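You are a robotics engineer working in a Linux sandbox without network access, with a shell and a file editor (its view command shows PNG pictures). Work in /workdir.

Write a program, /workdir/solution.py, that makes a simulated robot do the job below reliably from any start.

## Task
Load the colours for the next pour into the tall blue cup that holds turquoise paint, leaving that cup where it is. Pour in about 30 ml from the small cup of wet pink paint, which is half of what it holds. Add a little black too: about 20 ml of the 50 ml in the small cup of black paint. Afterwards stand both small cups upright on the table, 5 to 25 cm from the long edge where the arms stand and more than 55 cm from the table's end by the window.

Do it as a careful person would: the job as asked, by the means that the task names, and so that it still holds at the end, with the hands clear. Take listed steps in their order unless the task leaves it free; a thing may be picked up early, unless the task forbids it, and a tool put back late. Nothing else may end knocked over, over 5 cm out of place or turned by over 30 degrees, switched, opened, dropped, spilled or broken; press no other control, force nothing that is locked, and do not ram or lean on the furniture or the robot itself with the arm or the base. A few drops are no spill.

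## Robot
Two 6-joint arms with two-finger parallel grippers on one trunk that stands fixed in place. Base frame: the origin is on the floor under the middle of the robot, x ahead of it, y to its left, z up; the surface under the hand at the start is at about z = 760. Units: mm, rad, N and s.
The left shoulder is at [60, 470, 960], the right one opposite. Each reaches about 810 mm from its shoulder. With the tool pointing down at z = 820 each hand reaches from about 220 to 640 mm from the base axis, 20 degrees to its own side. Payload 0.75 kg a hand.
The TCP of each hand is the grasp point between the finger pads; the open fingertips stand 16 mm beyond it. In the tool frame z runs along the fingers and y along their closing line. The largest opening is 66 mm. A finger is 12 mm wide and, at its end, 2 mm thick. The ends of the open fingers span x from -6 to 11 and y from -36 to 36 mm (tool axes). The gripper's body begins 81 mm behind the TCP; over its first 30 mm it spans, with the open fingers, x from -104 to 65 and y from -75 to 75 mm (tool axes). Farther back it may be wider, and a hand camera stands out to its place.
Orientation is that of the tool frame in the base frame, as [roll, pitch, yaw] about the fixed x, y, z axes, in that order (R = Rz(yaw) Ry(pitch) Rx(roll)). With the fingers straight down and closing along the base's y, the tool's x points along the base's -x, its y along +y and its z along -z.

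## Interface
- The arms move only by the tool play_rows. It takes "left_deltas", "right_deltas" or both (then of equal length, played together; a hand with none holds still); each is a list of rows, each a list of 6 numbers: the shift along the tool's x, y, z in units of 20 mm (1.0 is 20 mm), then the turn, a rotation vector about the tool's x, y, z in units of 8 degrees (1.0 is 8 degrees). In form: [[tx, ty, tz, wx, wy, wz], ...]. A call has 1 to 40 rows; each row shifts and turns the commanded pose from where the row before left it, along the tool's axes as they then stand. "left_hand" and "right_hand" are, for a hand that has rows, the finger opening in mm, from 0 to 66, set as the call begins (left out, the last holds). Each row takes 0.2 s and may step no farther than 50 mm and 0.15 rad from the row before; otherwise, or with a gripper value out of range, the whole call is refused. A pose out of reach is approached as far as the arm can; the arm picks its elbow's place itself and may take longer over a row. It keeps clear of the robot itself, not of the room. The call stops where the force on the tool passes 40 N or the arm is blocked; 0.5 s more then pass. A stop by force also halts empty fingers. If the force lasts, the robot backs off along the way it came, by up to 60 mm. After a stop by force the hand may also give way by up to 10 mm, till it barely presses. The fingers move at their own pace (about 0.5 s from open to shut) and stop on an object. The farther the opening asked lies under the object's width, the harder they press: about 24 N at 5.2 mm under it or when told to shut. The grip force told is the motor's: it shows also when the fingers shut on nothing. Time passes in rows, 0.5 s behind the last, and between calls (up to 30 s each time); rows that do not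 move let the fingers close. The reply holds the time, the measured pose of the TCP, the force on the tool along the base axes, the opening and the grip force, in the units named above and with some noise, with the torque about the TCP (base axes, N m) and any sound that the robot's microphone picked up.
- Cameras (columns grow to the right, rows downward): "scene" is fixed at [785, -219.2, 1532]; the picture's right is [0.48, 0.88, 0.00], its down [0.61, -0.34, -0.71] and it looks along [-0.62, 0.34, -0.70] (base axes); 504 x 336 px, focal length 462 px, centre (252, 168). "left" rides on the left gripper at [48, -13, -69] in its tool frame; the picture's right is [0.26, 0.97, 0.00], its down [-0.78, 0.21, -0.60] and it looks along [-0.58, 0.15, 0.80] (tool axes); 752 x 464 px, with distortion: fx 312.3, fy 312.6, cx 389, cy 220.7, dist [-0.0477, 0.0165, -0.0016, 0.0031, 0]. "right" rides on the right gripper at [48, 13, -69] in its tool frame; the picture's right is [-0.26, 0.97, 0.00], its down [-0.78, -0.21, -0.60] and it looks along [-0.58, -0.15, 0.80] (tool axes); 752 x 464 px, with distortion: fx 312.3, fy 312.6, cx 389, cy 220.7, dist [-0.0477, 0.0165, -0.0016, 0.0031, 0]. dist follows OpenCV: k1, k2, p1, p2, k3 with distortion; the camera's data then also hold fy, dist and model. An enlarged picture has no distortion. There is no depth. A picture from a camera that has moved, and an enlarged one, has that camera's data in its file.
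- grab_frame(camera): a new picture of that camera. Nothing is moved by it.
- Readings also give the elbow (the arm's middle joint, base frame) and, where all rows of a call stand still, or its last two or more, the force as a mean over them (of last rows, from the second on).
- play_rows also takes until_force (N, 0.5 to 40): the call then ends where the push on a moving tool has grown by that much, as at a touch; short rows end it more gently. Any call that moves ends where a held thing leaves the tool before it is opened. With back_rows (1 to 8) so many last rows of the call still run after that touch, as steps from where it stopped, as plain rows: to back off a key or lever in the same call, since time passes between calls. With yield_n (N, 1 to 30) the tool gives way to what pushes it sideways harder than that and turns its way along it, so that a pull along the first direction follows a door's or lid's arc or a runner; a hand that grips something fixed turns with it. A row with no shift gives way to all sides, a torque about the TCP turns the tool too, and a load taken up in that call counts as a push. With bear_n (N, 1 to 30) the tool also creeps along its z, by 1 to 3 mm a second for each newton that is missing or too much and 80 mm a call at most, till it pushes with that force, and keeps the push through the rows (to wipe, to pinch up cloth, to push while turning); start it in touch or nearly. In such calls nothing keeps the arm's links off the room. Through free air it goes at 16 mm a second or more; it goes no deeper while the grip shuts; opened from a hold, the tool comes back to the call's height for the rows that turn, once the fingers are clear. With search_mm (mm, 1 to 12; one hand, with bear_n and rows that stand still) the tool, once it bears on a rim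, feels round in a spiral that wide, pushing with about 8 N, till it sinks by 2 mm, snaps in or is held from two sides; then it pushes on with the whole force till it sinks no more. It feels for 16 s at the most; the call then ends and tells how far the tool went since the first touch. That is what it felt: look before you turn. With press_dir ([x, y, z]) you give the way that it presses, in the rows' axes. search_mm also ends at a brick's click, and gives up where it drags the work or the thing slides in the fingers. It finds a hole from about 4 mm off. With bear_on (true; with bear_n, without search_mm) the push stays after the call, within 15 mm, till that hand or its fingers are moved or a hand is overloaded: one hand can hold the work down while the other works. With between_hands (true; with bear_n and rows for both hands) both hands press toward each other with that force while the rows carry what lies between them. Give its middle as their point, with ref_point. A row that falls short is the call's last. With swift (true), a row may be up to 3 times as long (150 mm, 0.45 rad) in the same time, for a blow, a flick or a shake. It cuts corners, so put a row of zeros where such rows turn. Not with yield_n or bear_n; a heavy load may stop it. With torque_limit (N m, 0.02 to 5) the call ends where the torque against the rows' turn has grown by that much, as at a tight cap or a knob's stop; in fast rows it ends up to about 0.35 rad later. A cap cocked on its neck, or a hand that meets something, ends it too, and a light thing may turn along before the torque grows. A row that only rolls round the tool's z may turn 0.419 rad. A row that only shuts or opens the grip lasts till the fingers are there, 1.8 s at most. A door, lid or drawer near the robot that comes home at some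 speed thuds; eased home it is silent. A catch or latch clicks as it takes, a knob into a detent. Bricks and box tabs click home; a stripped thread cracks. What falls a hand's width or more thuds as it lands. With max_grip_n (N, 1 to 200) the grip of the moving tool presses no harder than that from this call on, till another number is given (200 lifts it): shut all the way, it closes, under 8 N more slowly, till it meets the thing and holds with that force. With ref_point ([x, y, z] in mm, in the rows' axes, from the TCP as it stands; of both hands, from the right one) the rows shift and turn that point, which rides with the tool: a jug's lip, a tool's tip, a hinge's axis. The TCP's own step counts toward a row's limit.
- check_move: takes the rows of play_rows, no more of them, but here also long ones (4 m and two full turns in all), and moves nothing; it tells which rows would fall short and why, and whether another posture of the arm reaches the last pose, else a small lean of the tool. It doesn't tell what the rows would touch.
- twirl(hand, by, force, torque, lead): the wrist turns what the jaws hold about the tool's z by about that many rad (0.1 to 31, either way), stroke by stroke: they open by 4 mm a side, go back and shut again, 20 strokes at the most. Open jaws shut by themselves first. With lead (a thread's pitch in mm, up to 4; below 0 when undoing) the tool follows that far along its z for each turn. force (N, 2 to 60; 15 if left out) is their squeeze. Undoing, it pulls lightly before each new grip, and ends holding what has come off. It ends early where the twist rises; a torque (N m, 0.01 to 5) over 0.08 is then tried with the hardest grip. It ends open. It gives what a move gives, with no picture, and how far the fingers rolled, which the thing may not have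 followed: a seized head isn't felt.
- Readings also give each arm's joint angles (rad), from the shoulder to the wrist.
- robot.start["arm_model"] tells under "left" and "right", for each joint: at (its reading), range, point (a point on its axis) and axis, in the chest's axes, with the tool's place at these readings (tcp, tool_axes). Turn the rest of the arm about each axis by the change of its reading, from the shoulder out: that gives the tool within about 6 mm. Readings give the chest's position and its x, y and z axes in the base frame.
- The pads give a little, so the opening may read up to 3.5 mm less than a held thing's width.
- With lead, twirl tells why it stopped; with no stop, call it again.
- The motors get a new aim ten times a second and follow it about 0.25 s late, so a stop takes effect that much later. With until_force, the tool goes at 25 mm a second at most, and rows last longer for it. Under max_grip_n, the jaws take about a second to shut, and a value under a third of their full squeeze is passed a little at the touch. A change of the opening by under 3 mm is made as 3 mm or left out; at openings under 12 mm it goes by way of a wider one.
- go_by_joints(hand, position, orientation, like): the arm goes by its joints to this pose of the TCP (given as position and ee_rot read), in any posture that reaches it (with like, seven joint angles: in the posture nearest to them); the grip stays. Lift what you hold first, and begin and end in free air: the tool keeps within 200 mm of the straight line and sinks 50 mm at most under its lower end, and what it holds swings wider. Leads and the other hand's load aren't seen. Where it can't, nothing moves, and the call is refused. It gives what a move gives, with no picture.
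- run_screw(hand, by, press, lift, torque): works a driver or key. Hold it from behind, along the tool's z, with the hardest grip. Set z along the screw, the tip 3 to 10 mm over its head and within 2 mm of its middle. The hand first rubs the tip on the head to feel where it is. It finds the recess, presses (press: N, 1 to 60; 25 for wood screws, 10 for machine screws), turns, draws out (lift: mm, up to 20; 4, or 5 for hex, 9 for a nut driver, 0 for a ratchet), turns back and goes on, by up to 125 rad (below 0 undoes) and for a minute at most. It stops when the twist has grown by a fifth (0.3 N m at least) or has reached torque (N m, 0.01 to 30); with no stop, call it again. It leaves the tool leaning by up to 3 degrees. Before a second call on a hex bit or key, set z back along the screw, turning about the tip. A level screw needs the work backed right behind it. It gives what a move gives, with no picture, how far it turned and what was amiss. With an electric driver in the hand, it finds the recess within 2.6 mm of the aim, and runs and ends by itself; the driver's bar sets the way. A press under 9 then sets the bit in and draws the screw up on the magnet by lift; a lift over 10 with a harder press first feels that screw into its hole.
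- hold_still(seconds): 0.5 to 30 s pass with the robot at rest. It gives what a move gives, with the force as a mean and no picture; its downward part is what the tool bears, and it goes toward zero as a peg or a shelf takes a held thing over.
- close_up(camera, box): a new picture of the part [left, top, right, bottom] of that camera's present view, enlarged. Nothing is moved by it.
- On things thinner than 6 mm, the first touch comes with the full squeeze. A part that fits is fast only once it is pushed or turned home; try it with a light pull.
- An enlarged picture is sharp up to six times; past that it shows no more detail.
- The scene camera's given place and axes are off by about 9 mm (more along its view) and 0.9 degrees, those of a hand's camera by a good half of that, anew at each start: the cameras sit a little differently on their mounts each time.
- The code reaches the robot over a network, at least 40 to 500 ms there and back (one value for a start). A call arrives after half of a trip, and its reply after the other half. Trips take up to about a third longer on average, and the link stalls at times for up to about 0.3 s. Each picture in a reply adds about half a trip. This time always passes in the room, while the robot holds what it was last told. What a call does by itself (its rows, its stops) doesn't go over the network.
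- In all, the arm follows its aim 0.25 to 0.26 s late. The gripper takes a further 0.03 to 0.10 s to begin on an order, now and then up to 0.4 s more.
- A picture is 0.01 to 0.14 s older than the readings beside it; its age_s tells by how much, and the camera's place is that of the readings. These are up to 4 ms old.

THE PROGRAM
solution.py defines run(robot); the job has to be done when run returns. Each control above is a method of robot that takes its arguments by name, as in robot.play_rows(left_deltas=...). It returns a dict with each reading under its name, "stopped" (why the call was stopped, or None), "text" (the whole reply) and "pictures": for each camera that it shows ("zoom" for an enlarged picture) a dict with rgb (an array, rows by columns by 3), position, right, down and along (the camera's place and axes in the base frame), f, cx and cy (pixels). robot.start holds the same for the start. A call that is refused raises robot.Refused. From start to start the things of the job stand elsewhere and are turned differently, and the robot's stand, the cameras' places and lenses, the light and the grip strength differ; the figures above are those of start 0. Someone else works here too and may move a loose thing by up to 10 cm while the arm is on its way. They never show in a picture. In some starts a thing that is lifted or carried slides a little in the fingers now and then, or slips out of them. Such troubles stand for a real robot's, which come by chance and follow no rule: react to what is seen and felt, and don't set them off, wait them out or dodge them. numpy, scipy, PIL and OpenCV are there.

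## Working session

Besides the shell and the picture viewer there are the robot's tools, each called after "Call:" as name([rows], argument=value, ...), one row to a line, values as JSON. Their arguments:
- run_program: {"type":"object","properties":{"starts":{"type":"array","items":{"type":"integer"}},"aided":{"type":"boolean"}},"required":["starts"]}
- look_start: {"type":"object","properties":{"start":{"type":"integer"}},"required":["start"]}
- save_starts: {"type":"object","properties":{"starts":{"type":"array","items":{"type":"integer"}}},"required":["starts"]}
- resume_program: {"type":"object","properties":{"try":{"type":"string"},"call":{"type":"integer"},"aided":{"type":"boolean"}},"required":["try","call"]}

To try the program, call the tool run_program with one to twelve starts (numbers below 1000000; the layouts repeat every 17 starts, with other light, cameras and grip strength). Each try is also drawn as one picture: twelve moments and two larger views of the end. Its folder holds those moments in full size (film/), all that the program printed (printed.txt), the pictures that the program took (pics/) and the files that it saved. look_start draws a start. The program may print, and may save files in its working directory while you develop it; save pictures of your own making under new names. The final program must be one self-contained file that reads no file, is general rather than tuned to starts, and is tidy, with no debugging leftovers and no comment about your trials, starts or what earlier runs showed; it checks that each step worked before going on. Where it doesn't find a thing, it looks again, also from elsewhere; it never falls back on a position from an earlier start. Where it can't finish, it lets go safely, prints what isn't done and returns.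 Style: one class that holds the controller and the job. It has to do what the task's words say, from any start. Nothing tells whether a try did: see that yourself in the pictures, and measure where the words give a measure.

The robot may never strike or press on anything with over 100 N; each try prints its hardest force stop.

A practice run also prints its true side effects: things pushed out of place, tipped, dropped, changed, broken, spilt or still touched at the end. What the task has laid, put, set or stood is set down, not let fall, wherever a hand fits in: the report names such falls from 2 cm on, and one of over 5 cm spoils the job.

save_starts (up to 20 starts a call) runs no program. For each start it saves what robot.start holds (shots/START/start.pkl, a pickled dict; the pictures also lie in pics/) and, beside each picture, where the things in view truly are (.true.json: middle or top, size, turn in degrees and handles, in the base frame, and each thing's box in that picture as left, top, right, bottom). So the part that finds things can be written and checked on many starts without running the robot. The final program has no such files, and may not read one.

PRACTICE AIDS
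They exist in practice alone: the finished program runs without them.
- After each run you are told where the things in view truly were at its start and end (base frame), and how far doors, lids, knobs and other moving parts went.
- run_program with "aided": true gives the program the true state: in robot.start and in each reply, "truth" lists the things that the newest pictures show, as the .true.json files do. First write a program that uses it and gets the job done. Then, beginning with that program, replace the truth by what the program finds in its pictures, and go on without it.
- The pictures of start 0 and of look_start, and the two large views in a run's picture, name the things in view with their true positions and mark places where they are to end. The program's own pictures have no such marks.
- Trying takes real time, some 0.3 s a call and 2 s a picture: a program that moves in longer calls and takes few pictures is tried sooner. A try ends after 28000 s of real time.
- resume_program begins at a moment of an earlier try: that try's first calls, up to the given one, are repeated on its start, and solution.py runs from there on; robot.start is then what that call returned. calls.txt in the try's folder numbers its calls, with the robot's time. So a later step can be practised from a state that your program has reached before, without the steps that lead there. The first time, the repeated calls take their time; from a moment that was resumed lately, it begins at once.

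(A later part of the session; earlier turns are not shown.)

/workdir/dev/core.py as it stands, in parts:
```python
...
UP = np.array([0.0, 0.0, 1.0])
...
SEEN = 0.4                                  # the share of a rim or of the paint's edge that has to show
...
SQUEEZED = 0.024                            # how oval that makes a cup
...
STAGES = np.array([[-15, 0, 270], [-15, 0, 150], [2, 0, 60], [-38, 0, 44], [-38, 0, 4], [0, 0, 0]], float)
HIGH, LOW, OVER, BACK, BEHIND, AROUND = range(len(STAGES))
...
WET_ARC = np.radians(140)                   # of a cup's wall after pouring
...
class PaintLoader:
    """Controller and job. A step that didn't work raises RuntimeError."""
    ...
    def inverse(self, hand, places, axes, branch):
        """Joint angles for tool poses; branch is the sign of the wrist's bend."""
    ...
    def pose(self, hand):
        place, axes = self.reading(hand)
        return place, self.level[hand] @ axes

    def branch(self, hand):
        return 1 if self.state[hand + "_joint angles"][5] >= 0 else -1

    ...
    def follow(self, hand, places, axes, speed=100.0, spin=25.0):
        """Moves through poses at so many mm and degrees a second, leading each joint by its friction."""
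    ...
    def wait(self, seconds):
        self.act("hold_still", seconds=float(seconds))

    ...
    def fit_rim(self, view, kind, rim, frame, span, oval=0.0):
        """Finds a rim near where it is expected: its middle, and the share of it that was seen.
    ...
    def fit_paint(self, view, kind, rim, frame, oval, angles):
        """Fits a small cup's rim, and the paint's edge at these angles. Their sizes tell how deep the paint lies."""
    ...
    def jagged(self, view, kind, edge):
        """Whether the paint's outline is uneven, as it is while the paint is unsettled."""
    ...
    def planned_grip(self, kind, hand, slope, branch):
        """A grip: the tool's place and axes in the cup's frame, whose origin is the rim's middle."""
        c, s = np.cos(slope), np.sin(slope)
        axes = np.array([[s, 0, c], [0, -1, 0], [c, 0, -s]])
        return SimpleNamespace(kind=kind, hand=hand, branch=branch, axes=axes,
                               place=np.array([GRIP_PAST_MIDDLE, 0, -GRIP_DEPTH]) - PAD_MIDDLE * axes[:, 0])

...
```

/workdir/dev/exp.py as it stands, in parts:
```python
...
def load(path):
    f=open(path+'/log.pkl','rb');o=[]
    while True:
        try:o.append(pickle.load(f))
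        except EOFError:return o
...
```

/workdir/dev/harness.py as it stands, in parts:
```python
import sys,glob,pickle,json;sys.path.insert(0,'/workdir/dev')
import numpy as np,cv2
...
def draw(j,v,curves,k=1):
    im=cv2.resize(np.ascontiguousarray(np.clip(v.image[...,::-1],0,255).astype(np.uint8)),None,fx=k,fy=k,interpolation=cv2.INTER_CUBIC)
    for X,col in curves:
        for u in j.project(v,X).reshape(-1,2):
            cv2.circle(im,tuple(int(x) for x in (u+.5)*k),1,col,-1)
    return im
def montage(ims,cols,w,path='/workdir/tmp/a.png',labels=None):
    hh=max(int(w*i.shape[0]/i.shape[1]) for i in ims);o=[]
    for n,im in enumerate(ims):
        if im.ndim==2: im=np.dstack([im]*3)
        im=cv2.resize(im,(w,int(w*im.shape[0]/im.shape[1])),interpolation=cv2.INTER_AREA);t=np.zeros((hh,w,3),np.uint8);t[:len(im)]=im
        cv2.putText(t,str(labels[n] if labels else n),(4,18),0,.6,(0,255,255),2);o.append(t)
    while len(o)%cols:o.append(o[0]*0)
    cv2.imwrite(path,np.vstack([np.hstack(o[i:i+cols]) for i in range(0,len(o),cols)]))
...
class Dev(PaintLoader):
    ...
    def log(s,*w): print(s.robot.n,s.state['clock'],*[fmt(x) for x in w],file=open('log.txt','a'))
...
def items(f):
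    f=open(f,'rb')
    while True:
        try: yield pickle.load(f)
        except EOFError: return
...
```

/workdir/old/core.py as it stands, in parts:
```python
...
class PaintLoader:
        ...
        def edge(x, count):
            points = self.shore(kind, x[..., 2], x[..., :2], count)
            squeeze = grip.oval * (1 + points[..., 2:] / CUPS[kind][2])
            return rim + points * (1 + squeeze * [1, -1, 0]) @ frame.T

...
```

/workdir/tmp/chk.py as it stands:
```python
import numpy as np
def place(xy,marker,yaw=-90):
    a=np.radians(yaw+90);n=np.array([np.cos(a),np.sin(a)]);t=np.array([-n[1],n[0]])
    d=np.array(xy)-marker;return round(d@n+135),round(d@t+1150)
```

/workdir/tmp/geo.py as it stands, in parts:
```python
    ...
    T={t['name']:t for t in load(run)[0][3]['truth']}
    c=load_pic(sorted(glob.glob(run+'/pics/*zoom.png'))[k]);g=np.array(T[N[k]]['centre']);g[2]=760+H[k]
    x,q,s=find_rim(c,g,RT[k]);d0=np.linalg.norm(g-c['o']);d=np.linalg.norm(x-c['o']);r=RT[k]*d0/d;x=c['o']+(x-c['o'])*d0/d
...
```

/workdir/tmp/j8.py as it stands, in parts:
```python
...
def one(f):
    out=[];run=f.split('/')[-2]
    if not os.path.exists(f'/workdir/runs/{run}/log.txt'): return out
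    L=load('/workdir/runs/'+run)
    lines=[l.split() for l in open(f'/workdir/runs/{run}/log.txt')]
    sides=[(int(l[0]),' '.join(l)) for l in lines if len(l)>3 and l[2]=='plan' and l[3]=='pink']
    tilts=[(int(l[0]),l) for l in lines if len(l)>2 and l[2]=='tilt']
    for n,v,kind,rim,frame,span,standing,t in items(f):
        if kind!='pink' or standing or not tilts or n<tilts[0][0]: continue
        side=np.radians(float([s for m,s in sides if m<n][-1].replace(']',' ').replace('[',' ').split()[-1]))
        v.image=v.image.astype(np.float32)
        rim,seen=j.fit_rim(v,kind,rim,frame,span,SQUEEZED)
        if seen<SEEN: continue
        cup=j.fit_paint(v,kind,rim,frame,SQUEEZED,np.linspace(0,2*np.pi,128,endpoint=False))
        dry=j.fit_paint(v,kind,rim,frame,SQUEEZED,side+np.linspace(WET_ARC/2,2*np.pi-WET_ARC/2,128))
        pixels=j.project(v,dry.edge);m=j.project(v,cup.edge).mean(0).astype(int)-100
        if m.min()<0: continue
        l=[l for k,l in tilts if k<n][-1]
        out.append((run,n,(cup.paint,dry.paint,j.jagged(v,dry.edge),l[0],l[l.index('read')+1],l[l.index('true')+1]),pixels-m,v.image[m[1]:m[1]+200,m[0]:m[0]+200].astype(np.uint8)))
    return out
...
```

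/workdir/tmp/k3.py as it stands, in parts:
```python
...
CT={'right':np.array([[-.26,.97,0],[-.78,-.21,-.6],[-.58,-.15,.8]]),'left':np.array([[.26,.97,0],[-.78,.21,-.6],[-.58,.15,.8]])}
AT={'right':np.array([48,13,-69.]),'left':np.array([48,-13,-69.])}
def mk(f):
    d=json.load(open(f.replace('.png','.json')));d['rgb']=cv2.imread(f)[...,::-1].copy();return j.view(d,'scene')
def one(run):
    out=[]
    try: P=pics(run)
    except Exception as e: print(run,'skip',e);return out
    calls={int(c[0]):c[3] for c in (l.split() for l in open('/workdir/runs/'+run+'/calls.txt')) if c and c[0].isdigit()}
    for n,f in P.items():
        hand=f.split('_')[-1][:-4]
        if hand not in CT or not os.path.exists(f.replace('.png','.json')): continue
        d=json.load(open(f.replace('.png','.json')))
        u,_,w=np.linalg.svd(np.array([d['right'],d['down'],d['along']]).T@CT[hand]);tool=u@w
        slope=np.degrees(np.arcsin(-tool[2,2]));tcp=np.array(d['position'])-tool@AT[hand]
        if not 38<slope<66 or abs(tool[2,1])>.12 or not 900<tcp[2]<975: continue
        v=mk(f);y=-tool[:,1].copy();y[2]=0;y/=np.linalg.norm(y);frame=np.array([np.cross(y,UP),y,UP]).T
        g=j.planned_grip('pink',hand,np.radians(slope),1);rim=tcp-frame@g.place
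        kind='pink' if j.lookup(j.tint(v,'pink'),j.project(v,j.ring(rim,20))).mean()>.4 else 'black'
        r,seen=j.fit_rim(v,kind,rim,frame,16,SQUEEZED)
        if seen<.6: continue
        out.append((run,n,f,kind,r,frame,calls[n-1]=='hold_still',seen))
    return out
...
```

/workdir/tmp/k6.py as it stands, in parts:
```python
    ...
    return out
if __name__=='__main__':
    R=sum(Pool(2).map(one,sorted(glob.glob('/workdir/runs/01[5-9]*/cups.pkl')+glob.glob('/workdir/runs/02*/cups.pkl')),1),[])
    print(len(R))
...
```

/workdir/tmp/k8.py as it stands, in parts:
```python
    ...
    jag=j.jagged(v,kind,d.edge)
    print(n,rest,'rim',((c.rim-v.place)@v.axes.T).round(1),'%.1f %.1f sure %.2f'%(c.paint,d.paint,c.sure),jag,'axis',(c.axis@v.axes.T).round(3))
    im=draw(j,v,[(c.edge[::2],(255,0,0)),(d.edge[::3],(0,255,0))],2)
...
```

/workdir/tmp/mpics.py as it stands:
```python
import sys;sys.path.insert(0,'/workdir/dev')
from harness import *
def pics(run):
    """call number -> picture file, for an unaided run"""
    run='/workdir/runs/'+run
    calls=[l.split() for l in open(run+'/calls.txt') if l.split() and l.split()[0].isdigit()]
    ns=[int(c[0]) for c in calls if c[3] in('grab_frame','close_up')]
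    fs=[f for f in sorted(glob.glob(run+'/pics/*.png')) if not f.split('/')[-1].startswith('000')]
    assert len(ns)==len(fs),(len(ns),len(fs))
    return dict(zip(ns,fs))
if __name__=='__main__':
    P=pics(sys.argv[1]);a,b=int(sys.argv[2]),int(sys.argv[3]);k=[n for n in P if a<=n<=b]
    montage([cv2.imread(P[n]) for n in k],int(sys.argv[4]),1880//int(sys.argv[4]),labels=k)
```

View /workdir/tmp/a.png

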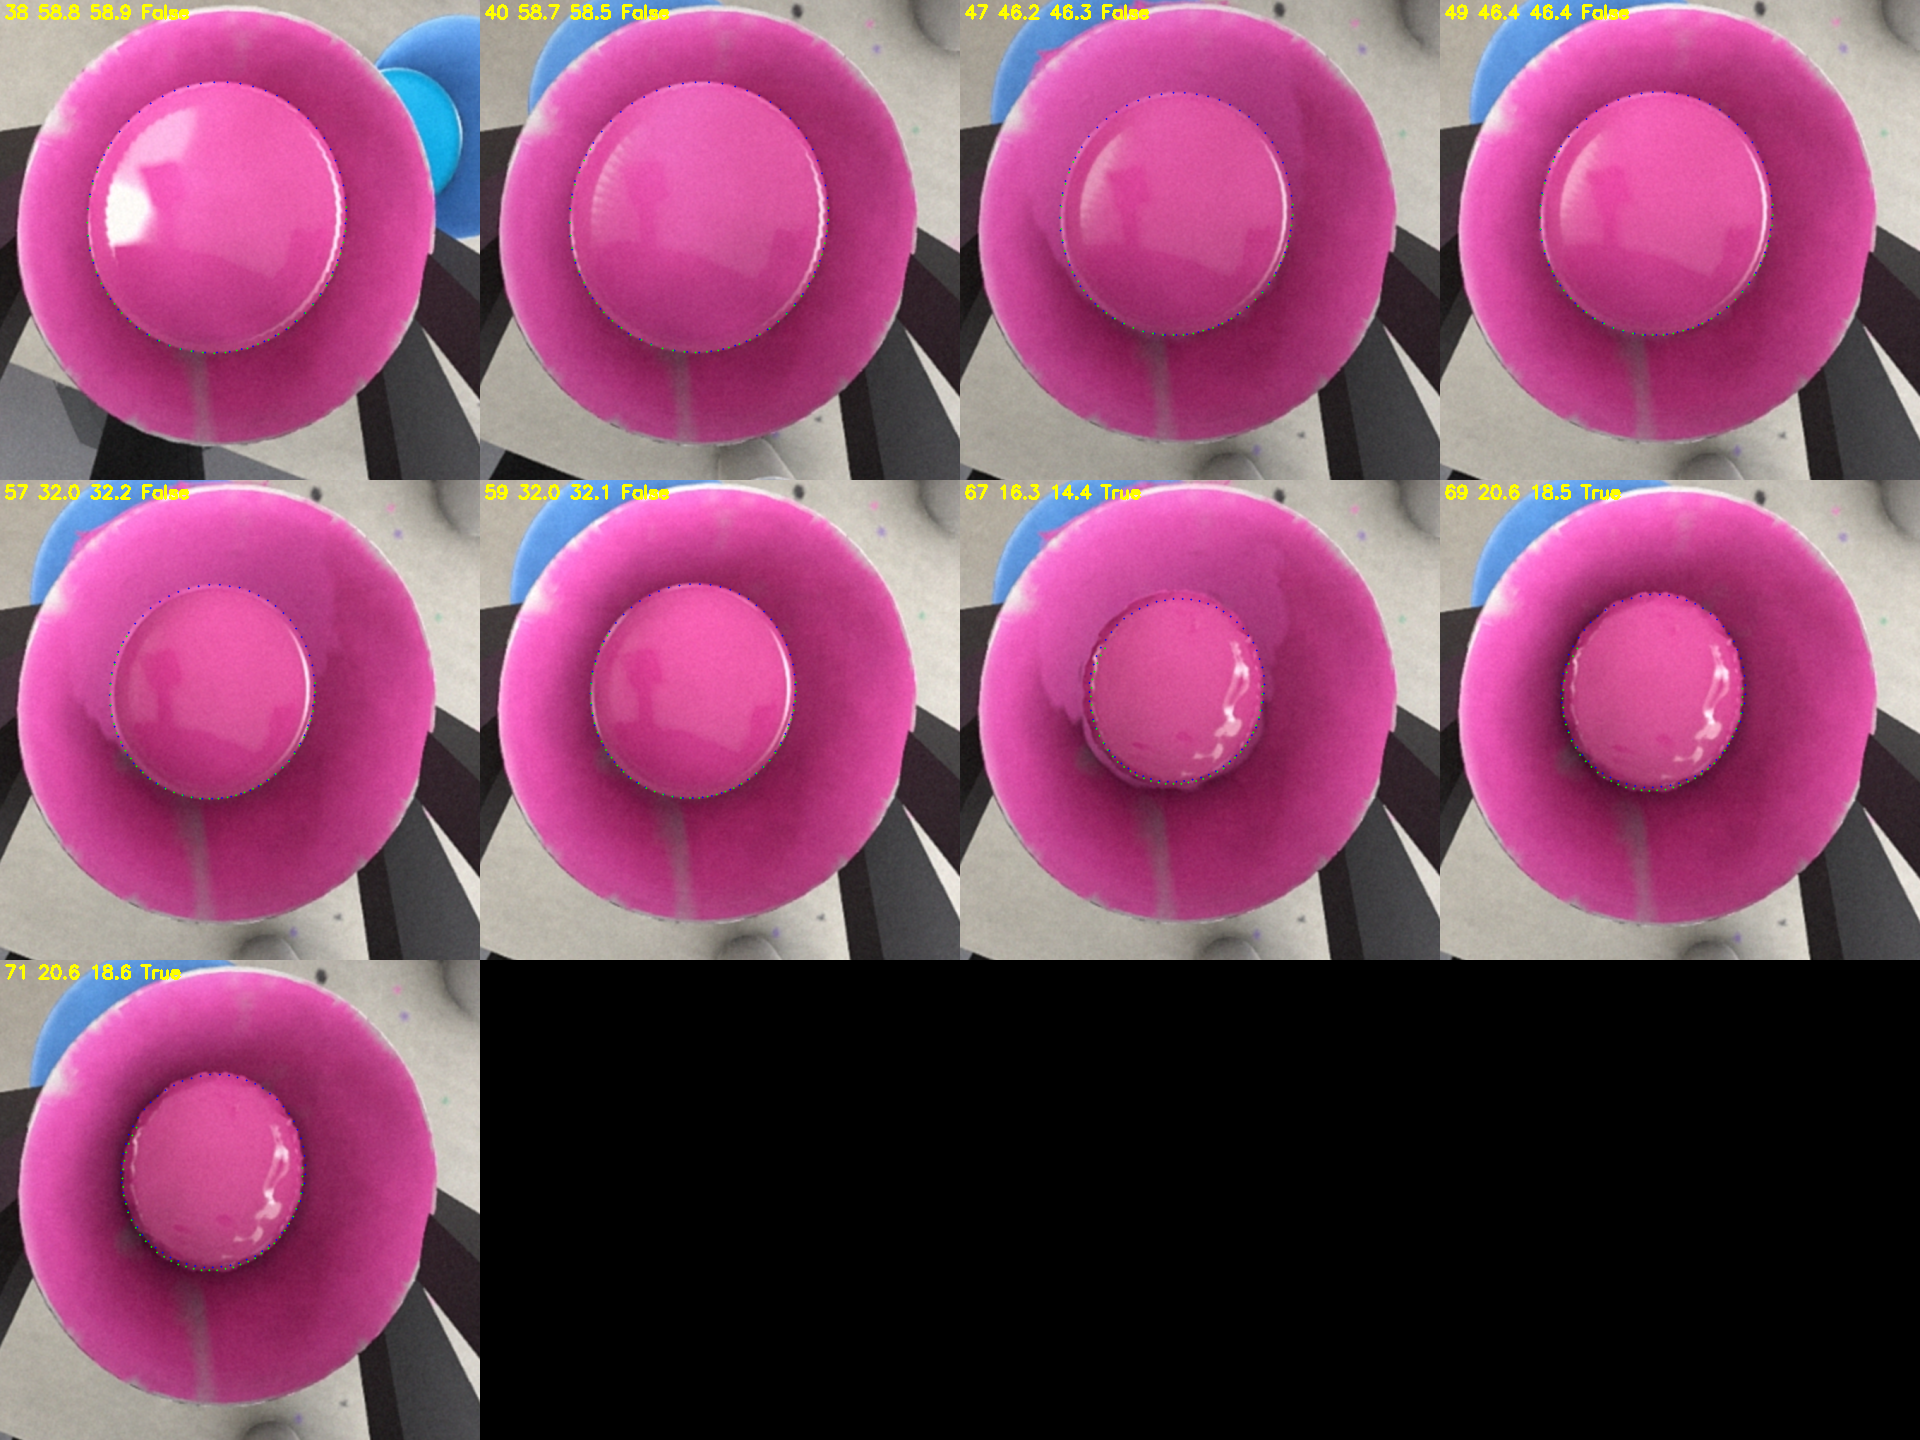

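```bash
cd /workdir; cat > tmp/k9.py <<'E'
import sys;sys.path.insert(0,'/workdir/dev')
from harness import *
from multiprocessing import Pool
import os
j=PaintLoader.__new__(PaintLoader)
def one(f):
    out=[];run=f.split('/')[-2]
    if not os.path.exists(f'/workdir/runs/{run}/log.txt'): return out
    lines=[l.split() for l in open(f'/workdir/runs/{run}/log.txt')]
    sides=[(int(l[0]),' '.join(l)) for l in lines if len(l)>3 and l[2]=='plan']
    tilts=[(int(l[0]),l) for l in lines if len(l)>2 and l[2]=='tilt']
    for it in items(f):
        if len(it)!=8: continue
        n,v,kind,rim,frame,span,standing,t=it
        if standing or not tilts or n<tilts[0][0]: continue
        pn,ps=[(m,s) for m,s in sides if m<n][-1]
        k,l=[(k,l) for k,l in tilts if k<n][-1]
        if k<pn: continue
        side=np.radians(float(ps.replace(']',' ').replace('[',' ').split()[-1]))
        v.image=v.image.astype(np.float32)
        rim,seen=j.fit_rim(v,kind,rim,frame,span,SQUEEZED)
        if seen<SEEN: continue
        cup=j.fit_paint(v,kind,rim,frame,SQUEEZED,np.linspace(0,2*np.pi,128,endpoint=False))
        dry=j.fit_paint(v,kind,rim,frame,SQUEEZED,side+np.linspace(WET_ARC/2,2*np.pi-WET_ARC/2,128)) if kind=='pink' else cup
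        out.append((run,kind,k,n,max(cup.paint,dry.paint),bool(j.jagged(v,kind,dry.edge)),l[l.index('read')+1],l[l.index('true')+1]))
    return out
if __name__=='__main__':
    fs=sorted(glob.glob('/workdir/runs/01[4-9]*/cups.pkl')+glob.glob('/workdir/runs/02*/cups.pkl'))
    R=sum(Pool(2).map(one,fs,1),[])
    pickle.dump(R,open('/workdir/tmp/k9.pkl','wb'));print(len(R))
    import itertools
    for (run,kind),g in itertools.groupby(R,lambda r:r[:2]):
        if kind!='pink': continue
        s=''
        for k,h in itertools.groupby(g,lambda r:r[2]):
            h=list(h);s+=' | %s/%s: '%(h[0][6],h[0][7])+' '.join('%.1f%s'%(r[4],'J' if r[5] else '') for r in h)
        print(run[:3]+run[9:],s)
E
OMP_NUM_THREADS=1 OPENBLAS_NUM_THREADS=1 timeout 575 python tmp/k9.py
```

```text
634
0160  | 51.8/51: 44.4 44.4 | 59.3/58: 30.7 30.7 30.9
01646  | 52.0/54: 39.4J 39.9J 39.9J 40.1J 40.0J | 57.2/59: 29.0J 29.8J 30.7J 29.4J
01647  | 52.1/54: 34.2J 34.2J 37.1J 34.6J 34.7J | 55.8/58: 34.2 34.1 | 58.3/60: 29.5 29.4 29.7
01648  | 52.2/51: 44.0J 44.6J 43.6J 47.3J 47.3 | 62.0/60: 29.7J 29.1J 29.6 29.5 29.0
01649  | 51.8/51: 39.3J 40.7J 40.5J 44.2J 44.6J 46.5 | 58.2/57: 35.6 35.6 | 61.3/60: 23.1J 24.0J 28.5J 28.9J 28.3J 29.8
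01650  | 51.9/54: 40.9 41.2 41.2 41.0 41.1 41.1 | 57.6/59: 31.4 31.3 31.2 | 59.2/61: 27.8 27.8 28.0
0171  | 52.0/50: 47.6 47.8 | 61.0/59: 32.1 32.3 | 62.3/61: 26.4J 25.9J 25.9J 24.4J
01710  | 52.4/54: 36.6 36.8 | 56.2/58: 29.3 29.7 29.5
01713  | 52.5/52: 34.5J 40.5J 37.8J 37.8J | 56.7/57: 35.8 35.9 | 60.1/60: 30.1 30.1 30.5
01716  | 52.8/55: 40.0 39.9 | 58.5/60: 22.7J 26.5J 26.5J 23.9J
0175  | 52.7/55: 38.3 38.4 38.7
0178  | 51.9/51: 43.5J 43.6J | 58.8/56: 34.8J 34.8J 31.1J | 52.0/52: 36.6 36.6 | 55.9/56: 34.7 34.6 | 58.6/58: 31.1 31.1 31.5
01812  | 52.1/54: 39.0 38.9 39.1 | 56.8/59: 31.4 31.5 31.5 | 58.2/60: 23.1J 25.9J 24.8J 26.1J 28.1
01815  | 52.4/51: 39.5J 43.3J 42.7J 42.6J 42.7J | 61.2/60: 31.0 30.9 | 62.3/61: 27.4 27.3 27.3
01816  | 52.6/54: 40.7 40.6 40.6 | 58.2/60: 30.6 30.0 29.9 30.0
0182  | 52.2/51: 39.6J 43.3J 43.6J 47.2J | 61.3/60: 30.7 30.7 31.5
0185  | 52.5/58: 27.4J 28.4J 27.4J 27.4J 28.2J
0186  | 52.2/53: 43.0 43.1 43.1 | 58.9/60: 30.9 31.0 31.2
0187  | 52.5/51: 40.3J 44.8J 43.9J 44.1J 41.1J | 62.2/61: 29.5 29.6 29.8
0189  | 52.3/53: 42.9 43.1 43.0 | 59.1/60: 31.3 31.3 31.4
0190  | 52.4/50: 44.4J 47.0J 43.8J 45.9J 44.2J | 62.7/61: 24.5J 28.9J 28.4J 28.4J 25.0J
01915  | 52.2/48: 47.3J 47.8J 48.4J 47.3J 42.2J | 63.7/60: 31.0 31.4 31.4
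0195  | 52.2/55: 29.7J 32.7J 32.6J 32.8J | 55.7/58: 31.7 31.7 31.7 | 57.3/57: 29.6J 28.4J 31.3 31.5 | 59.0/58: 26.4J 27.3J 27.4J 29.3
0196  | 51.9/53: 36.3J 37.9J 39.5J 39.9J 39.7J | 58.9/59: 31.6 31.7 | 60.0/60: 20.7J 26.9J 27.2J 25.4J
0197  | 52.4/51: 39.8J 43.3J 42.7J 42.7J | 60.9/60: 31.3 31.4 | 62.0/60: 27.9 28.1 28.3
0199  | 52.1/52: 43.7 43.9 | 59.4/60: 30.7 30.6 30.6
02151  | 52.2/50: 45.6 45.6 | 60.7/58: 29.7 29.7 29.9
02152  | 52.1/48: 48.8J 49.1J | 64.1/57: 34.5J 34.7J 33.3J | 52.4/52: 36.5 36.4 | 56.1/54: 34.1J 31.1J 30.9J | 58.3/56: 32.3J 29.6J 29.6J 29.2J | 52.1/49: 34.3 34.3 | 54.5/52: 34.4 34.4 | 57.0/54: 30.2J 30.4J | 59.0/56: 30.8J 29.6J 29.4J | 60.9/58: 28.6J 27.3J 27.1J 27.3J
02156  | 52.3/54: 41.4 41.6 | 58.4/60: 30.6 30.4 30.7
02158  | 52.1/51: 42.8 42.7 | 58.9/58: 31.3 31.3 31.5
02215  | 52.4/51: 45.1 45.0 | 60.3/59: 31.7 31.7 | 61.7/60: 28.3 28.3 28.9
02252  | 52.0/51: 46.6 46.6 46.6 | 60.7/59: 24.2J 26.5J 26.6J 26.9J
02256  | 52.4/54: 41.1 41.1 | 58.5/60: 30.7 30.8 31.1
0227  | 52.2/51: 44.3 44.3 | 59.7/58: 30.0 30.0 30.2
02458  | 52.3/51: 44.7 44.9 | 60.3/59: 31.7 31.9 | 61.5/60: 28.3 28.5 28.7
02463  | 52.3/54: 38.3J 38.4J | 59.2/61: 26.5J 27.7J 26.8J 26.5J 24.5J
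02551  | 52.2/51: 44.7 44.7 | 60.1/59: 27.8 27.8 28.3
02560  | 52.1/56: 37.3 37.3 | 55.8/56: 34.6 34.6 | 58.5/59: 30.9 31.0 31.1
02563  | 52.1/57: 34.4 35.0 34.9 | 54.7/59: 24.1J 24.1J 24.3J
02564  | 52.2/49: 49.1 49.1 | 62.1/59: 32.4 32.6 | 63.6/61: 21.8J 26.1J 26.1J 27.9
02647  | 52.3/51: 39.2J 44.5J 40.2J 40.6J | 55.9/54: 30.7J 34.9J 33.5J 33.6J 33.7J | 52.2/49: 39.3 39.4 | 57.0/54: 30.0J 34.4J 32.1J 32.0J | 60.1/57: 33.1 33.2 | 62.5/60: 29.2 29.2 29.3
02664  | 52.4/52: 44.4 44.5 | 59.8/60: 31.4 31.6 31.8
```

```bash
cd /workdir; cat > tmp/k10.py <<'E'
import sys;sys.path.insert(0,'/workdir/dev');sys.path.insert(0,'/workdir/tmp')
from k3 import *
run=sys.argv[1];kind=sys.argv[2];P=pics(run);ims=[];lab=[]
for n in map(int,sys.argv[3:]):
    f=P[n];v=mk(f);zoom='zoom' in f
    if not zoom:
        hand=f.split('_')[-1][:-4];d=json.load(open(f.replace('.png','.json')))
        u,_,w=np.linalg.svd(np.array([d['right'],d['down'],d['along']]).T@CT[hand]);tool=u@w
        slope=np.degrees(np.arcsin(-tool[2,2]));tcp=np.array(d['position'])-tool@AT[hand]
        y=-tool[:,1].copy();y[2]=0;y/=np.linalg.norm(y);frame=np.array([np.cross(y,UP),y,UP]).T
        g=j.planned_grip('pink',hand,np.radians(slope),1);rim=tcp-frame@g.place
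        standing=P.get(n+1,'').endswith('zoom.png')
        if standing: rim=rim-frame@STAGES[OVER]
        rim,seen=j.fit_rim(v,kind,rim,frame,16,0 if standing else SQUEEZED)
    oval=0 if standing else SQUEEZED
    rim,seen=j.fit_rim(v,kind,rim,frame,3,oval)
    c=j.fit_paint(v,kind,rim,frame,oval,np.linspace(0,2*np.pi,128,endpoint=False));jag=j.jagged(v,kind,c.edge)
    print(n,f[-12:],'%.1f sure %.2f'%(c.paint,c.sure),jag)
    ims.append(draw(j,v,[(c.edge[::2],(255,0,0))],1));lab.append('%d %.1f %s'%(n,c.paint,jag))
montage(ims,2,752,labels=lab)
E
python tmp/k10.py 031_start178560 pink 71 75 81 82
```

```text
71 092_left.png 20.6 sure 0.94 True
75 096_left.png 20.0 sure 0.97 True
81 103_left.png 18.1 sure 0.96 True
82 104_zoom.png 18.4 sure 0.90 True
```

View /workdir/tmp/a.png

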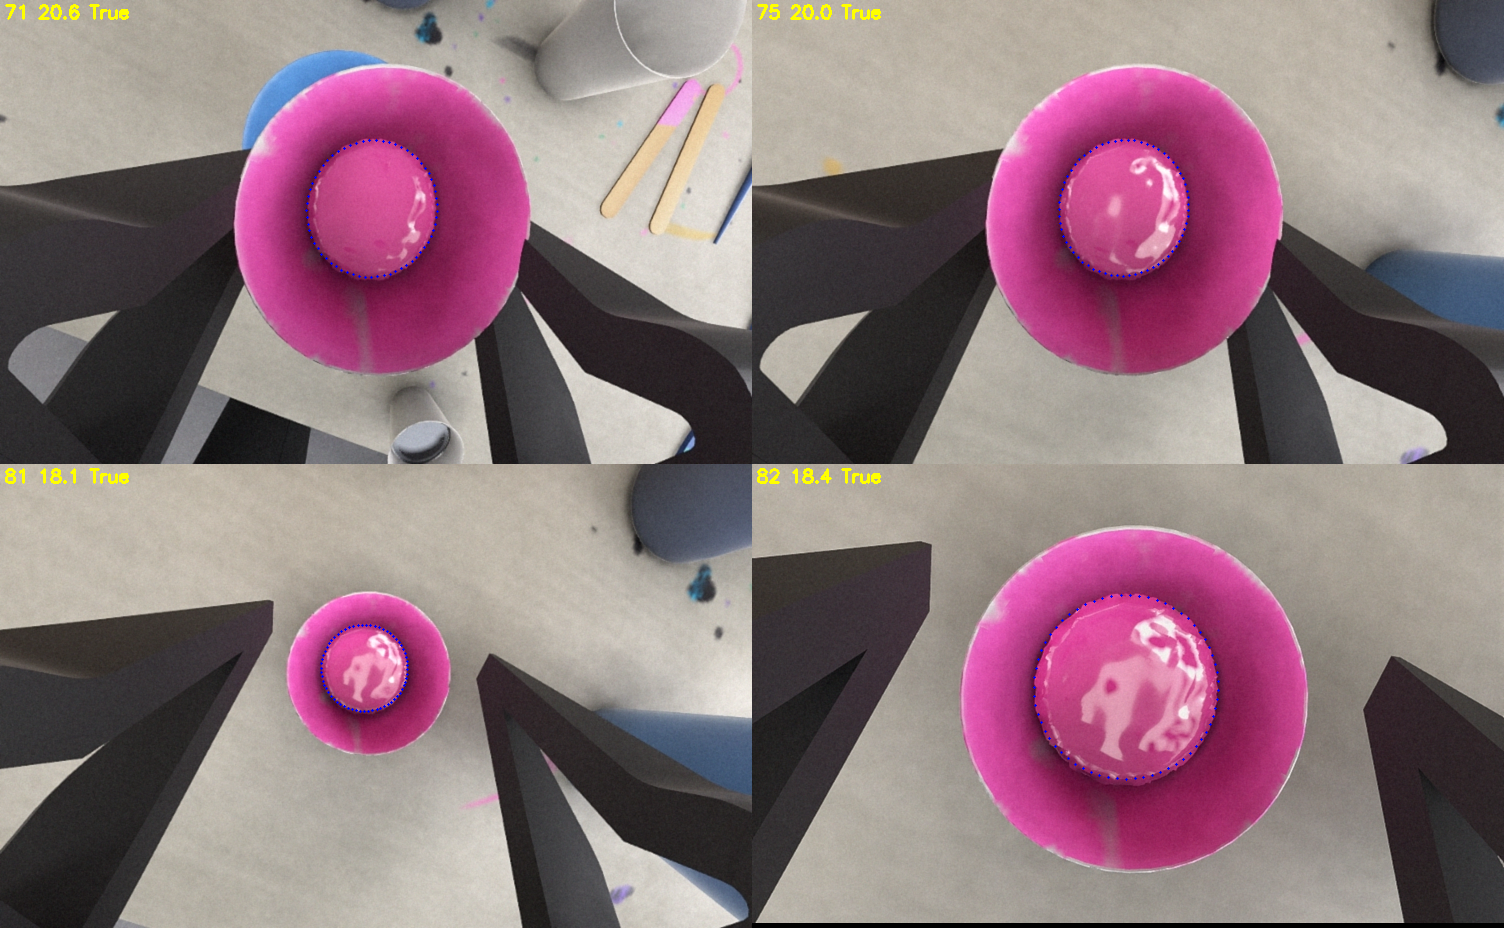

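```bash
cd /workdir; cat > solution.py <<'E'
import numpy as np
from scipy.spatial.transform import Rotation
def run(robot):
    s=robot.start;print(sorted(s))
    print(s['left_position'],s['left_ee_rot'],s['left_joint angles'])
    r=robot.grab_frame(camera='left')
    print([t for t in r.get('truth',[]) if 'pink' in t['name']])
E
```

```text
(no output)
```

Call:
resume_program(try="031_start178560", call=54, aided=true)

```text
start 178560: the program ran to its end; ended at 111 s after 1 calls; force stops 0; side effects: used pink tipped; used pink is still touched; picture: runs/032_start178560/film.png
truly, at the start (base frame, mm): used cup with dried pink paint middle [528.0, 178.0, 790.0], turned -95.0 degrees; blue rinsing cup middle [487.0, 65.0, 815.0], turned 150.0 degrees; table front edge top [405.0, 400.0, 760.0], turned -90.0 degrees; small paint cup middle [325.0, -79.0, 788.0], turned 6.0 degrees; black paint bottle nozzle cap middle [648.0, 100.0, 978.0], turned -105.0 degrees; black paint bottle middle [648.0, 100.0, 864.0], turned -105.0 degrees
truly, at the end (base frame, mm): used cup with dried pink paint middle [457.0, 42.0, 918.0], turned -53.0 degrees; blue rinsing cup middle [487.0, 65.0, 815.0], turned 150.0 degrees; table front edge top [405.0, 400.0, 760.0], turned -90.0 degrees; small paint cup middle [325.0, -79.0, 788.0], turned 6.0 degrees; black paint bottle nozzle cap middle [648.0, 100.0, 978.0], turned -105.0 degrees; black paint bottle middle [648.0, 100.0, 864.0], turned -105.0 degrees; white mixing cup middle [650.0, -60.0, 808.0], turned -90.0 degrees; wooden stir stick middle [630.0, -170.0, 761.0], turned -8.0 degrees; wooden stir stick middle [640.0, -210.0, 761.0], turned 5.0 degrees; microfibre cloth middle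 [401.0, -531.0, 762.0], its own corners [[245.0, -362.0, 740.0], [245.0, -685.0, 737.0], [556.0, -693.0, 763.0], [558.0, -370.0, 765.0]], 100% lying open; art brush middle [700.0, -280.0, 765.0], turned 2.0 degrees
['arm_model', 'chest axes', 'chest position', 'clock', 'left_ee_rot', 'left_elbow', 'left_ft_force', 'left_gripper_force', 'left_joint angles', 'left_mean force', 'left_position', 'left_width', 'left_wrist_torque', 'pictures', 'right_ee_rot', 'right_elbow', 'right_ft_force', 'right_gripper_force', 'right_joint angles', 'right_mean force', 'right_position', 'right_width', 'right_wrist_torque', 'stopped', 'text', 'truth']
[463.2, 46.4, 925.7] [2.642, 0.435, 0.305] [0.609, 0.745, 0.0, 1.009, 0.66, 1.267, -2.281]
[{'name': 'used cup with dried pink paint', 'centre': [457.0, 42.0, 918.0], 'size': [63.0, 61.0, 61.0], 'yaw': -53.0, 'tilt': 60, 'foot_top_z': [871.0, 965.0]}]
```

Call:
resume_program(try="031_start178560", call=64, aided=true)

```text
start 178560: the program ran to its end; ended at 147 s after 1 calls; force stops 0; side effects: used pink tipped; used pink is still touched; picture: runs/033_start178560/film.png
truly, at the start (base frame, mm): used cup with dried pink paint middle [528.0, 178.0, 790.0], turned -95.0 degrees; blue rinsing cup middle [487.0, 65.0, 815.0], turned 150.0 degrees; table front edge top [405.0, 400.0, 760.0], turned -90.0 degrees; small paint cup middle [325.0, -79.0, 788.0], turned 6.0 degrees; black paint bottle nozzle cap middle [648.0, 100.0, 978.0], turned -105.0 degrees; black paint bottle middle [648.0, 100.0, 864.0], turned -105.0 degrees
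truly, at the end (base frame, mm): used cup with dried pink paint middle [457.0, 42.0, 917.0], turned -53.0 degrees; blue rinsing cup middle [487.0, 65.0, 815.0], turned 150.0 degrees; table front edge top [405.0, 400.0, 760.0], turned -90.0 degrees; small paint cup middle [325.0, -79.0, 788.0], turned 6.0 degrees; black paint bottle nozzle cap middle [648.0, 100.0, 978.0], turned -105.0 degrees; black paint bottle middle [648.0, 100.0, 864.0], turned -105.0 degrees; white mixing cup middle [650.0, -60.0, 808.0], turned -90.0 degrees; wooden stir stick middle [630.0, -170.0, 761.0], turned -8.0 degrees; wooden stir stick middle [640.0, -210.0, 761.0], turned 5.0 degrees; microfibre cloth middle [401.0, -531.0, 762.0], its own corners [[245.0, -362.0, 740.0], [245.0, -685.0, 737.0], [556.0, -693.0, 763.0], [558.0, -370.0, 765.0]], 100% lying open; art brush middle [700.0, -280.0, 765.0], turned 2.0 degrees
['arm_model', 'chest axes', 'chest position', 'clock', 'left_ee_rot', 'left_elbow', 'left_ft_force', 'left_gripper_force', 'left_joint angles', 'left_mean force', 'left_position', 'left_width', 'left_wrist_torque', 'pictures', 'right_ee_rot', 'right_elbow', 'right_ft_force', 'right_gripper_force', 'right_joint angles', 'right_mean force', 'right_position', 'right_width', 'right_wrist_torque', 'stopped', 'text', 'truth']
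[463.5, 46.1, 925.2] [2.625, 0.459, 0.3] [0.6, 0.752, 0.0, 1.011, 0.689, 1.272, -2.292]
[{'name': 'used cup with dried pink paint', 'centre': [457.0, 42.0, 917.0], 'size': [63.0, 61.0, 61.0], 'yaw': -53.0, 'tilt': 61, 'foot_top_z': [870.0, 964.0]}]
```

```bash
cd /workdir; cp dev/core.py solution.py
```

```text
(no output)
```

```bash
cd /workdir; cat > solution.py <<'E'
import sys;sys.path.insert(0,'/workdir/dev')
from core import *
def run(robot):
    j=PaintLoader(robot);p,A=j.pose('left')
    v=Rotation.from_matrix(Rotation.from_euler('xyz',[2.625,0.459,0.3]).as_matrix()@A.T).as_rotvec()
    v[2]=0;ax=v/np.linalg.norm(v);d=np.cross(ax,UP)
    j.command['left']=(p,A)
    q=np.array([400.,-10.,p[2]])-35*d+[0,0,0]
    q=p+np.array([-60.,130.,0])
    j.follow('left',q,A,speed=60.)
    As=np.array([Rotation.from_rotvec(ax*t).as_matrix()@A for t in np.radians(np.linspace(0,95,12))])
    Q=j.inverse('left',np.array([q]*12),As,j.branch('left'));print(Q.round(2)[[0,-4,-2,-1]],j.limits)
    j.follow('left',np.array([q-20*UP]*12),As,spin=12.)
    j.wait(30)
    r=robot.grab_frame(camera='left')
    print([t for t in r.get('truth',[]) if 'pink' in t['name']])
    j.follow('left',np.array([q]*12),As[::-1],spin=20.)
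    j.wait(15);robot.grab_frame(camera='left')
E
```

```text
(no output)
```

Call:
resume_program(try="031_start178560", call=71, aided=true)

```text
start 178560: the program crashed; ended at 222 s after 4 calls; force stops 0; side effects: used pink tipped; spilled 28 ml or g; used pink is still touched; something was spilt; picture: runs/034_start178560/film.png
truly, at the start (base frame, mm): used cup with dried pink paint middle [528.0, 178.0, 790.0], turned -95.0 degrees; blue rinsing cup middle [487.0, 65.0, 815.0], turned 150.0 degrees; table front edge top [405.0, 400.0, 760.0], turned -90.0 degrees; small paint cup middle [325.0, -79.0, 788.0], turned 6.0 degrees; black paint bottle nozzle cap middle [648.0, 100.0, 978.0], turned -105.0 degrees; black paint bottle middle [648.0, 100.0, 864.0], turned -105.0 degrees
truly, at the end (base frame, mm): used cup with dried pink paint middle [402.0, 168.0, 913.0], turned -46.0 degrees; blue rinsing cup middle [487.0, 65.0, 815.0], turned 150.0 degrees; table front edge top [405.0, 400.0, 760.0], turned -90.0 degrees; small paint cup middle [325.0, -79.0, 788.0], turned 6.0 degrees; black paint bottle nozzle cap middle [648.0, 100.0, 978.0], turned -105.0 degrees; black paint bottle middle [648.0, 100.0, 864.0], turned -105.0 degrees; white mixing cup middle [650.0, -60.0, 808.0], turned -90.0 degrees; microfibre cloth middle [401.0, -531.0, 762.0], its own corners [[245.0, -362.0, 740.0], [245.0, -685.0, 737.0], [556.0, -693.0, 763.0], [558.0, -370.0, 765.0]], 100% lying open; wooden stir stick middle [630.0, -170.0, 761.0], turned -8.0 degrees
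[[-0.9   0.26  1.77  0.59  0.96  1.66]
 [-0.39  0.4   1.66 -0.84  1.25  2.66]
 [-0.32  0.52  1.63 -1.06  1.43  2.75]
 [-0.29  0.59  1.61 -1.16  1.53  2.77]] [[-3.05433 -1.81514  0.03491 -3.05433 -1.8326  -3.05433]
 [ 3.05433  1.22173  3.10669  3.05433  2.19911  3.05433]]
Traceback (most recent call last):
  File "solution.py", line 14, in run
    j.wait(30)
    ~~~~~~^^^^
  File "/workdir/dev/core.py", line 297, in wait
    self.act("hold_still", seconds=float(seconds))
    ~~~~~~~~^^^^^^^^^^^^^^^^^^^^^^^^^^^^^^^^^^^^^^
  File "/workdir/dev/core.py", line 194, in act
    raise RuntimeError(f"{name} was refused: {refusal}") from None
RuntimeError: hold_still was refused: the controller broke the call off; the robot may have moved
```

Call:
resume_program(try="031_start178560", call=59, aided=true)

```text
start 178560: the program ran to its end; ended at 202 s after 8 calls; force stops 0; side effects: spilled 33 ml or g; used pink is still touched; something was spilt; picture: runs/035_start178560/film.png
truly, at the start (base frame, mm): used cup with dried pink paint middle [528.0, 178.0, 790.0], turned -95.0 degrees; blue rinsing cup middle [487.0, 65.0, 815.0], turned 150.0 degrees; table front edge top [405.0, 400.0, 760.0], turned -90.0 degrees; small paint cup middle [325.0, -79.0, 788.0], turned 6.0 degrees; black paint bottle nozzle cap middle [648.0, 100.0, 978.0], turned -105.0 degrees; black paint bottle middle [648.0, 100.0, 864.0], turned -105.0 degrees
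truly, at the end (base frame, mm): used cup with dried pink paint middle [409.0, 174.0, 928.0], turned -60.0 degrees; blue rinsing cup middle [487.0, 65.0, 815.0], turned 150.0 degrees; table front edge top [405.0, 400.0, 760.0], turned -90.0 degrees; small paint cup middle [325.0, -79.0, 788.0], turned 6.0 degrees; black paint bottle nozzle cap middle [648.0, 100.0, 978.0], turned -105.0 degrees; black paint bottle middle [648.0, 100.0, 864.0], turned -105.0 degrees; white mixing cup middle [650.0, -60.0, 808.0], turned -90.0 degrees; microfibre cloth middle [401.0, -531.0, 762.0], its own corners [[245.0, -362.0, 740.0], [245.0, -685.0, 737.0], [556.0, -693.0, 763.0], [558.0, -370.0, 765.0]], 100% lying open; wooden stir stick middle [630.0, -170.0, 761.0], turned -8.0 degrees
[[-0.91  0.26  1.77  0.59  0.96  1.64]
 [-0.39  0.4   1.67 -0.84  1.24  2.65]
 [-0.32  0.52  1.63 -1.06  1.43  2.74]
 [-0.29  0.58  1.62 -1.16  1.52  2.77]] [[-3.05433 -1.81514  0.03491 -3.05433 -1.8326  -3.05433]
 [ 3.05433  1.22173  3.10669  3.05433  2.19911  3.05433]]
[{'name': 'used cup with dried pink paint', 'centre': [401.0, 168.0, 913.0], 'size': [63.0, 61.0, 61.0], 'yaw': -46.0, 'tilt': 95, 'foot_top_z': [874.0, 953.0]}]
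```

```bash
cd /workdir; cp solution.py tmp/dump_probe.py; cp dev/core.py solution.py
```

```text
(no output)
```

```bash
cd /workdir/tmp; python -c "
from chk import place
for s,m,a,b in [(182077,(405,500),(408,319),(358,443)),(55641,(405,500),(373,344),(472,444)),(178560,(405,400),(468,233),(342,86)),(276819,(405,500),(413,162),(413,15)),(129136,(355,550),(360,360),(313,483)),(87947,(455,350),(413,79),(415,-144)),(833464,(405,500),(417,341),(371,95)),(624105,(405,400),(371,158),(394,-43))]:
    print(s,place(a,m),place(b,m))
"; cd /workdir; python - <<'E'
import sys;sys.path.insert(0,'/workdir/dev')
from harness import *
runs=sorted(glob.glob('runs/030_*')+glob.glob('runs/031_*'))
montage([cv2.imread(r+'/film.png')[600:,20:620] for r in runs],4,480,labels=[r[5:] for r in runs])
E
cmp solution.py old/core_029.py && echo "same file as tried"; awk 'length>120' solution.py | wc -l; grep -nE "open\(|pickle|truth|import " solution.py; grep -c "^class " solution.py; grep -l -iE "trouble|slid" runs/029_*/printed.txt runs/03[01]_*/printed.txt
```

```text
182077 (138, 969) (88, 1093)
55641 (103, 994) (202, 1094)
178560 (198, 983) (72, 836)
276819 (143, 812) (143, 665)
129136 (140, 960) (93, 1083)
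87947 (93, 879) (95, 656)
833464 (147, 991) (101, 745)
624105 (101, 908) (124, 707)
same file as tried
0
7:import itertools
8:from types import SimpleNamespace
10:import cv2
11:import numpy as np
12:from scipy.ndimage import gaussian_filter
13:from scipy.optimize import brentq, least_squares
14:from scipy.spatial.transform import Rotation
1
```

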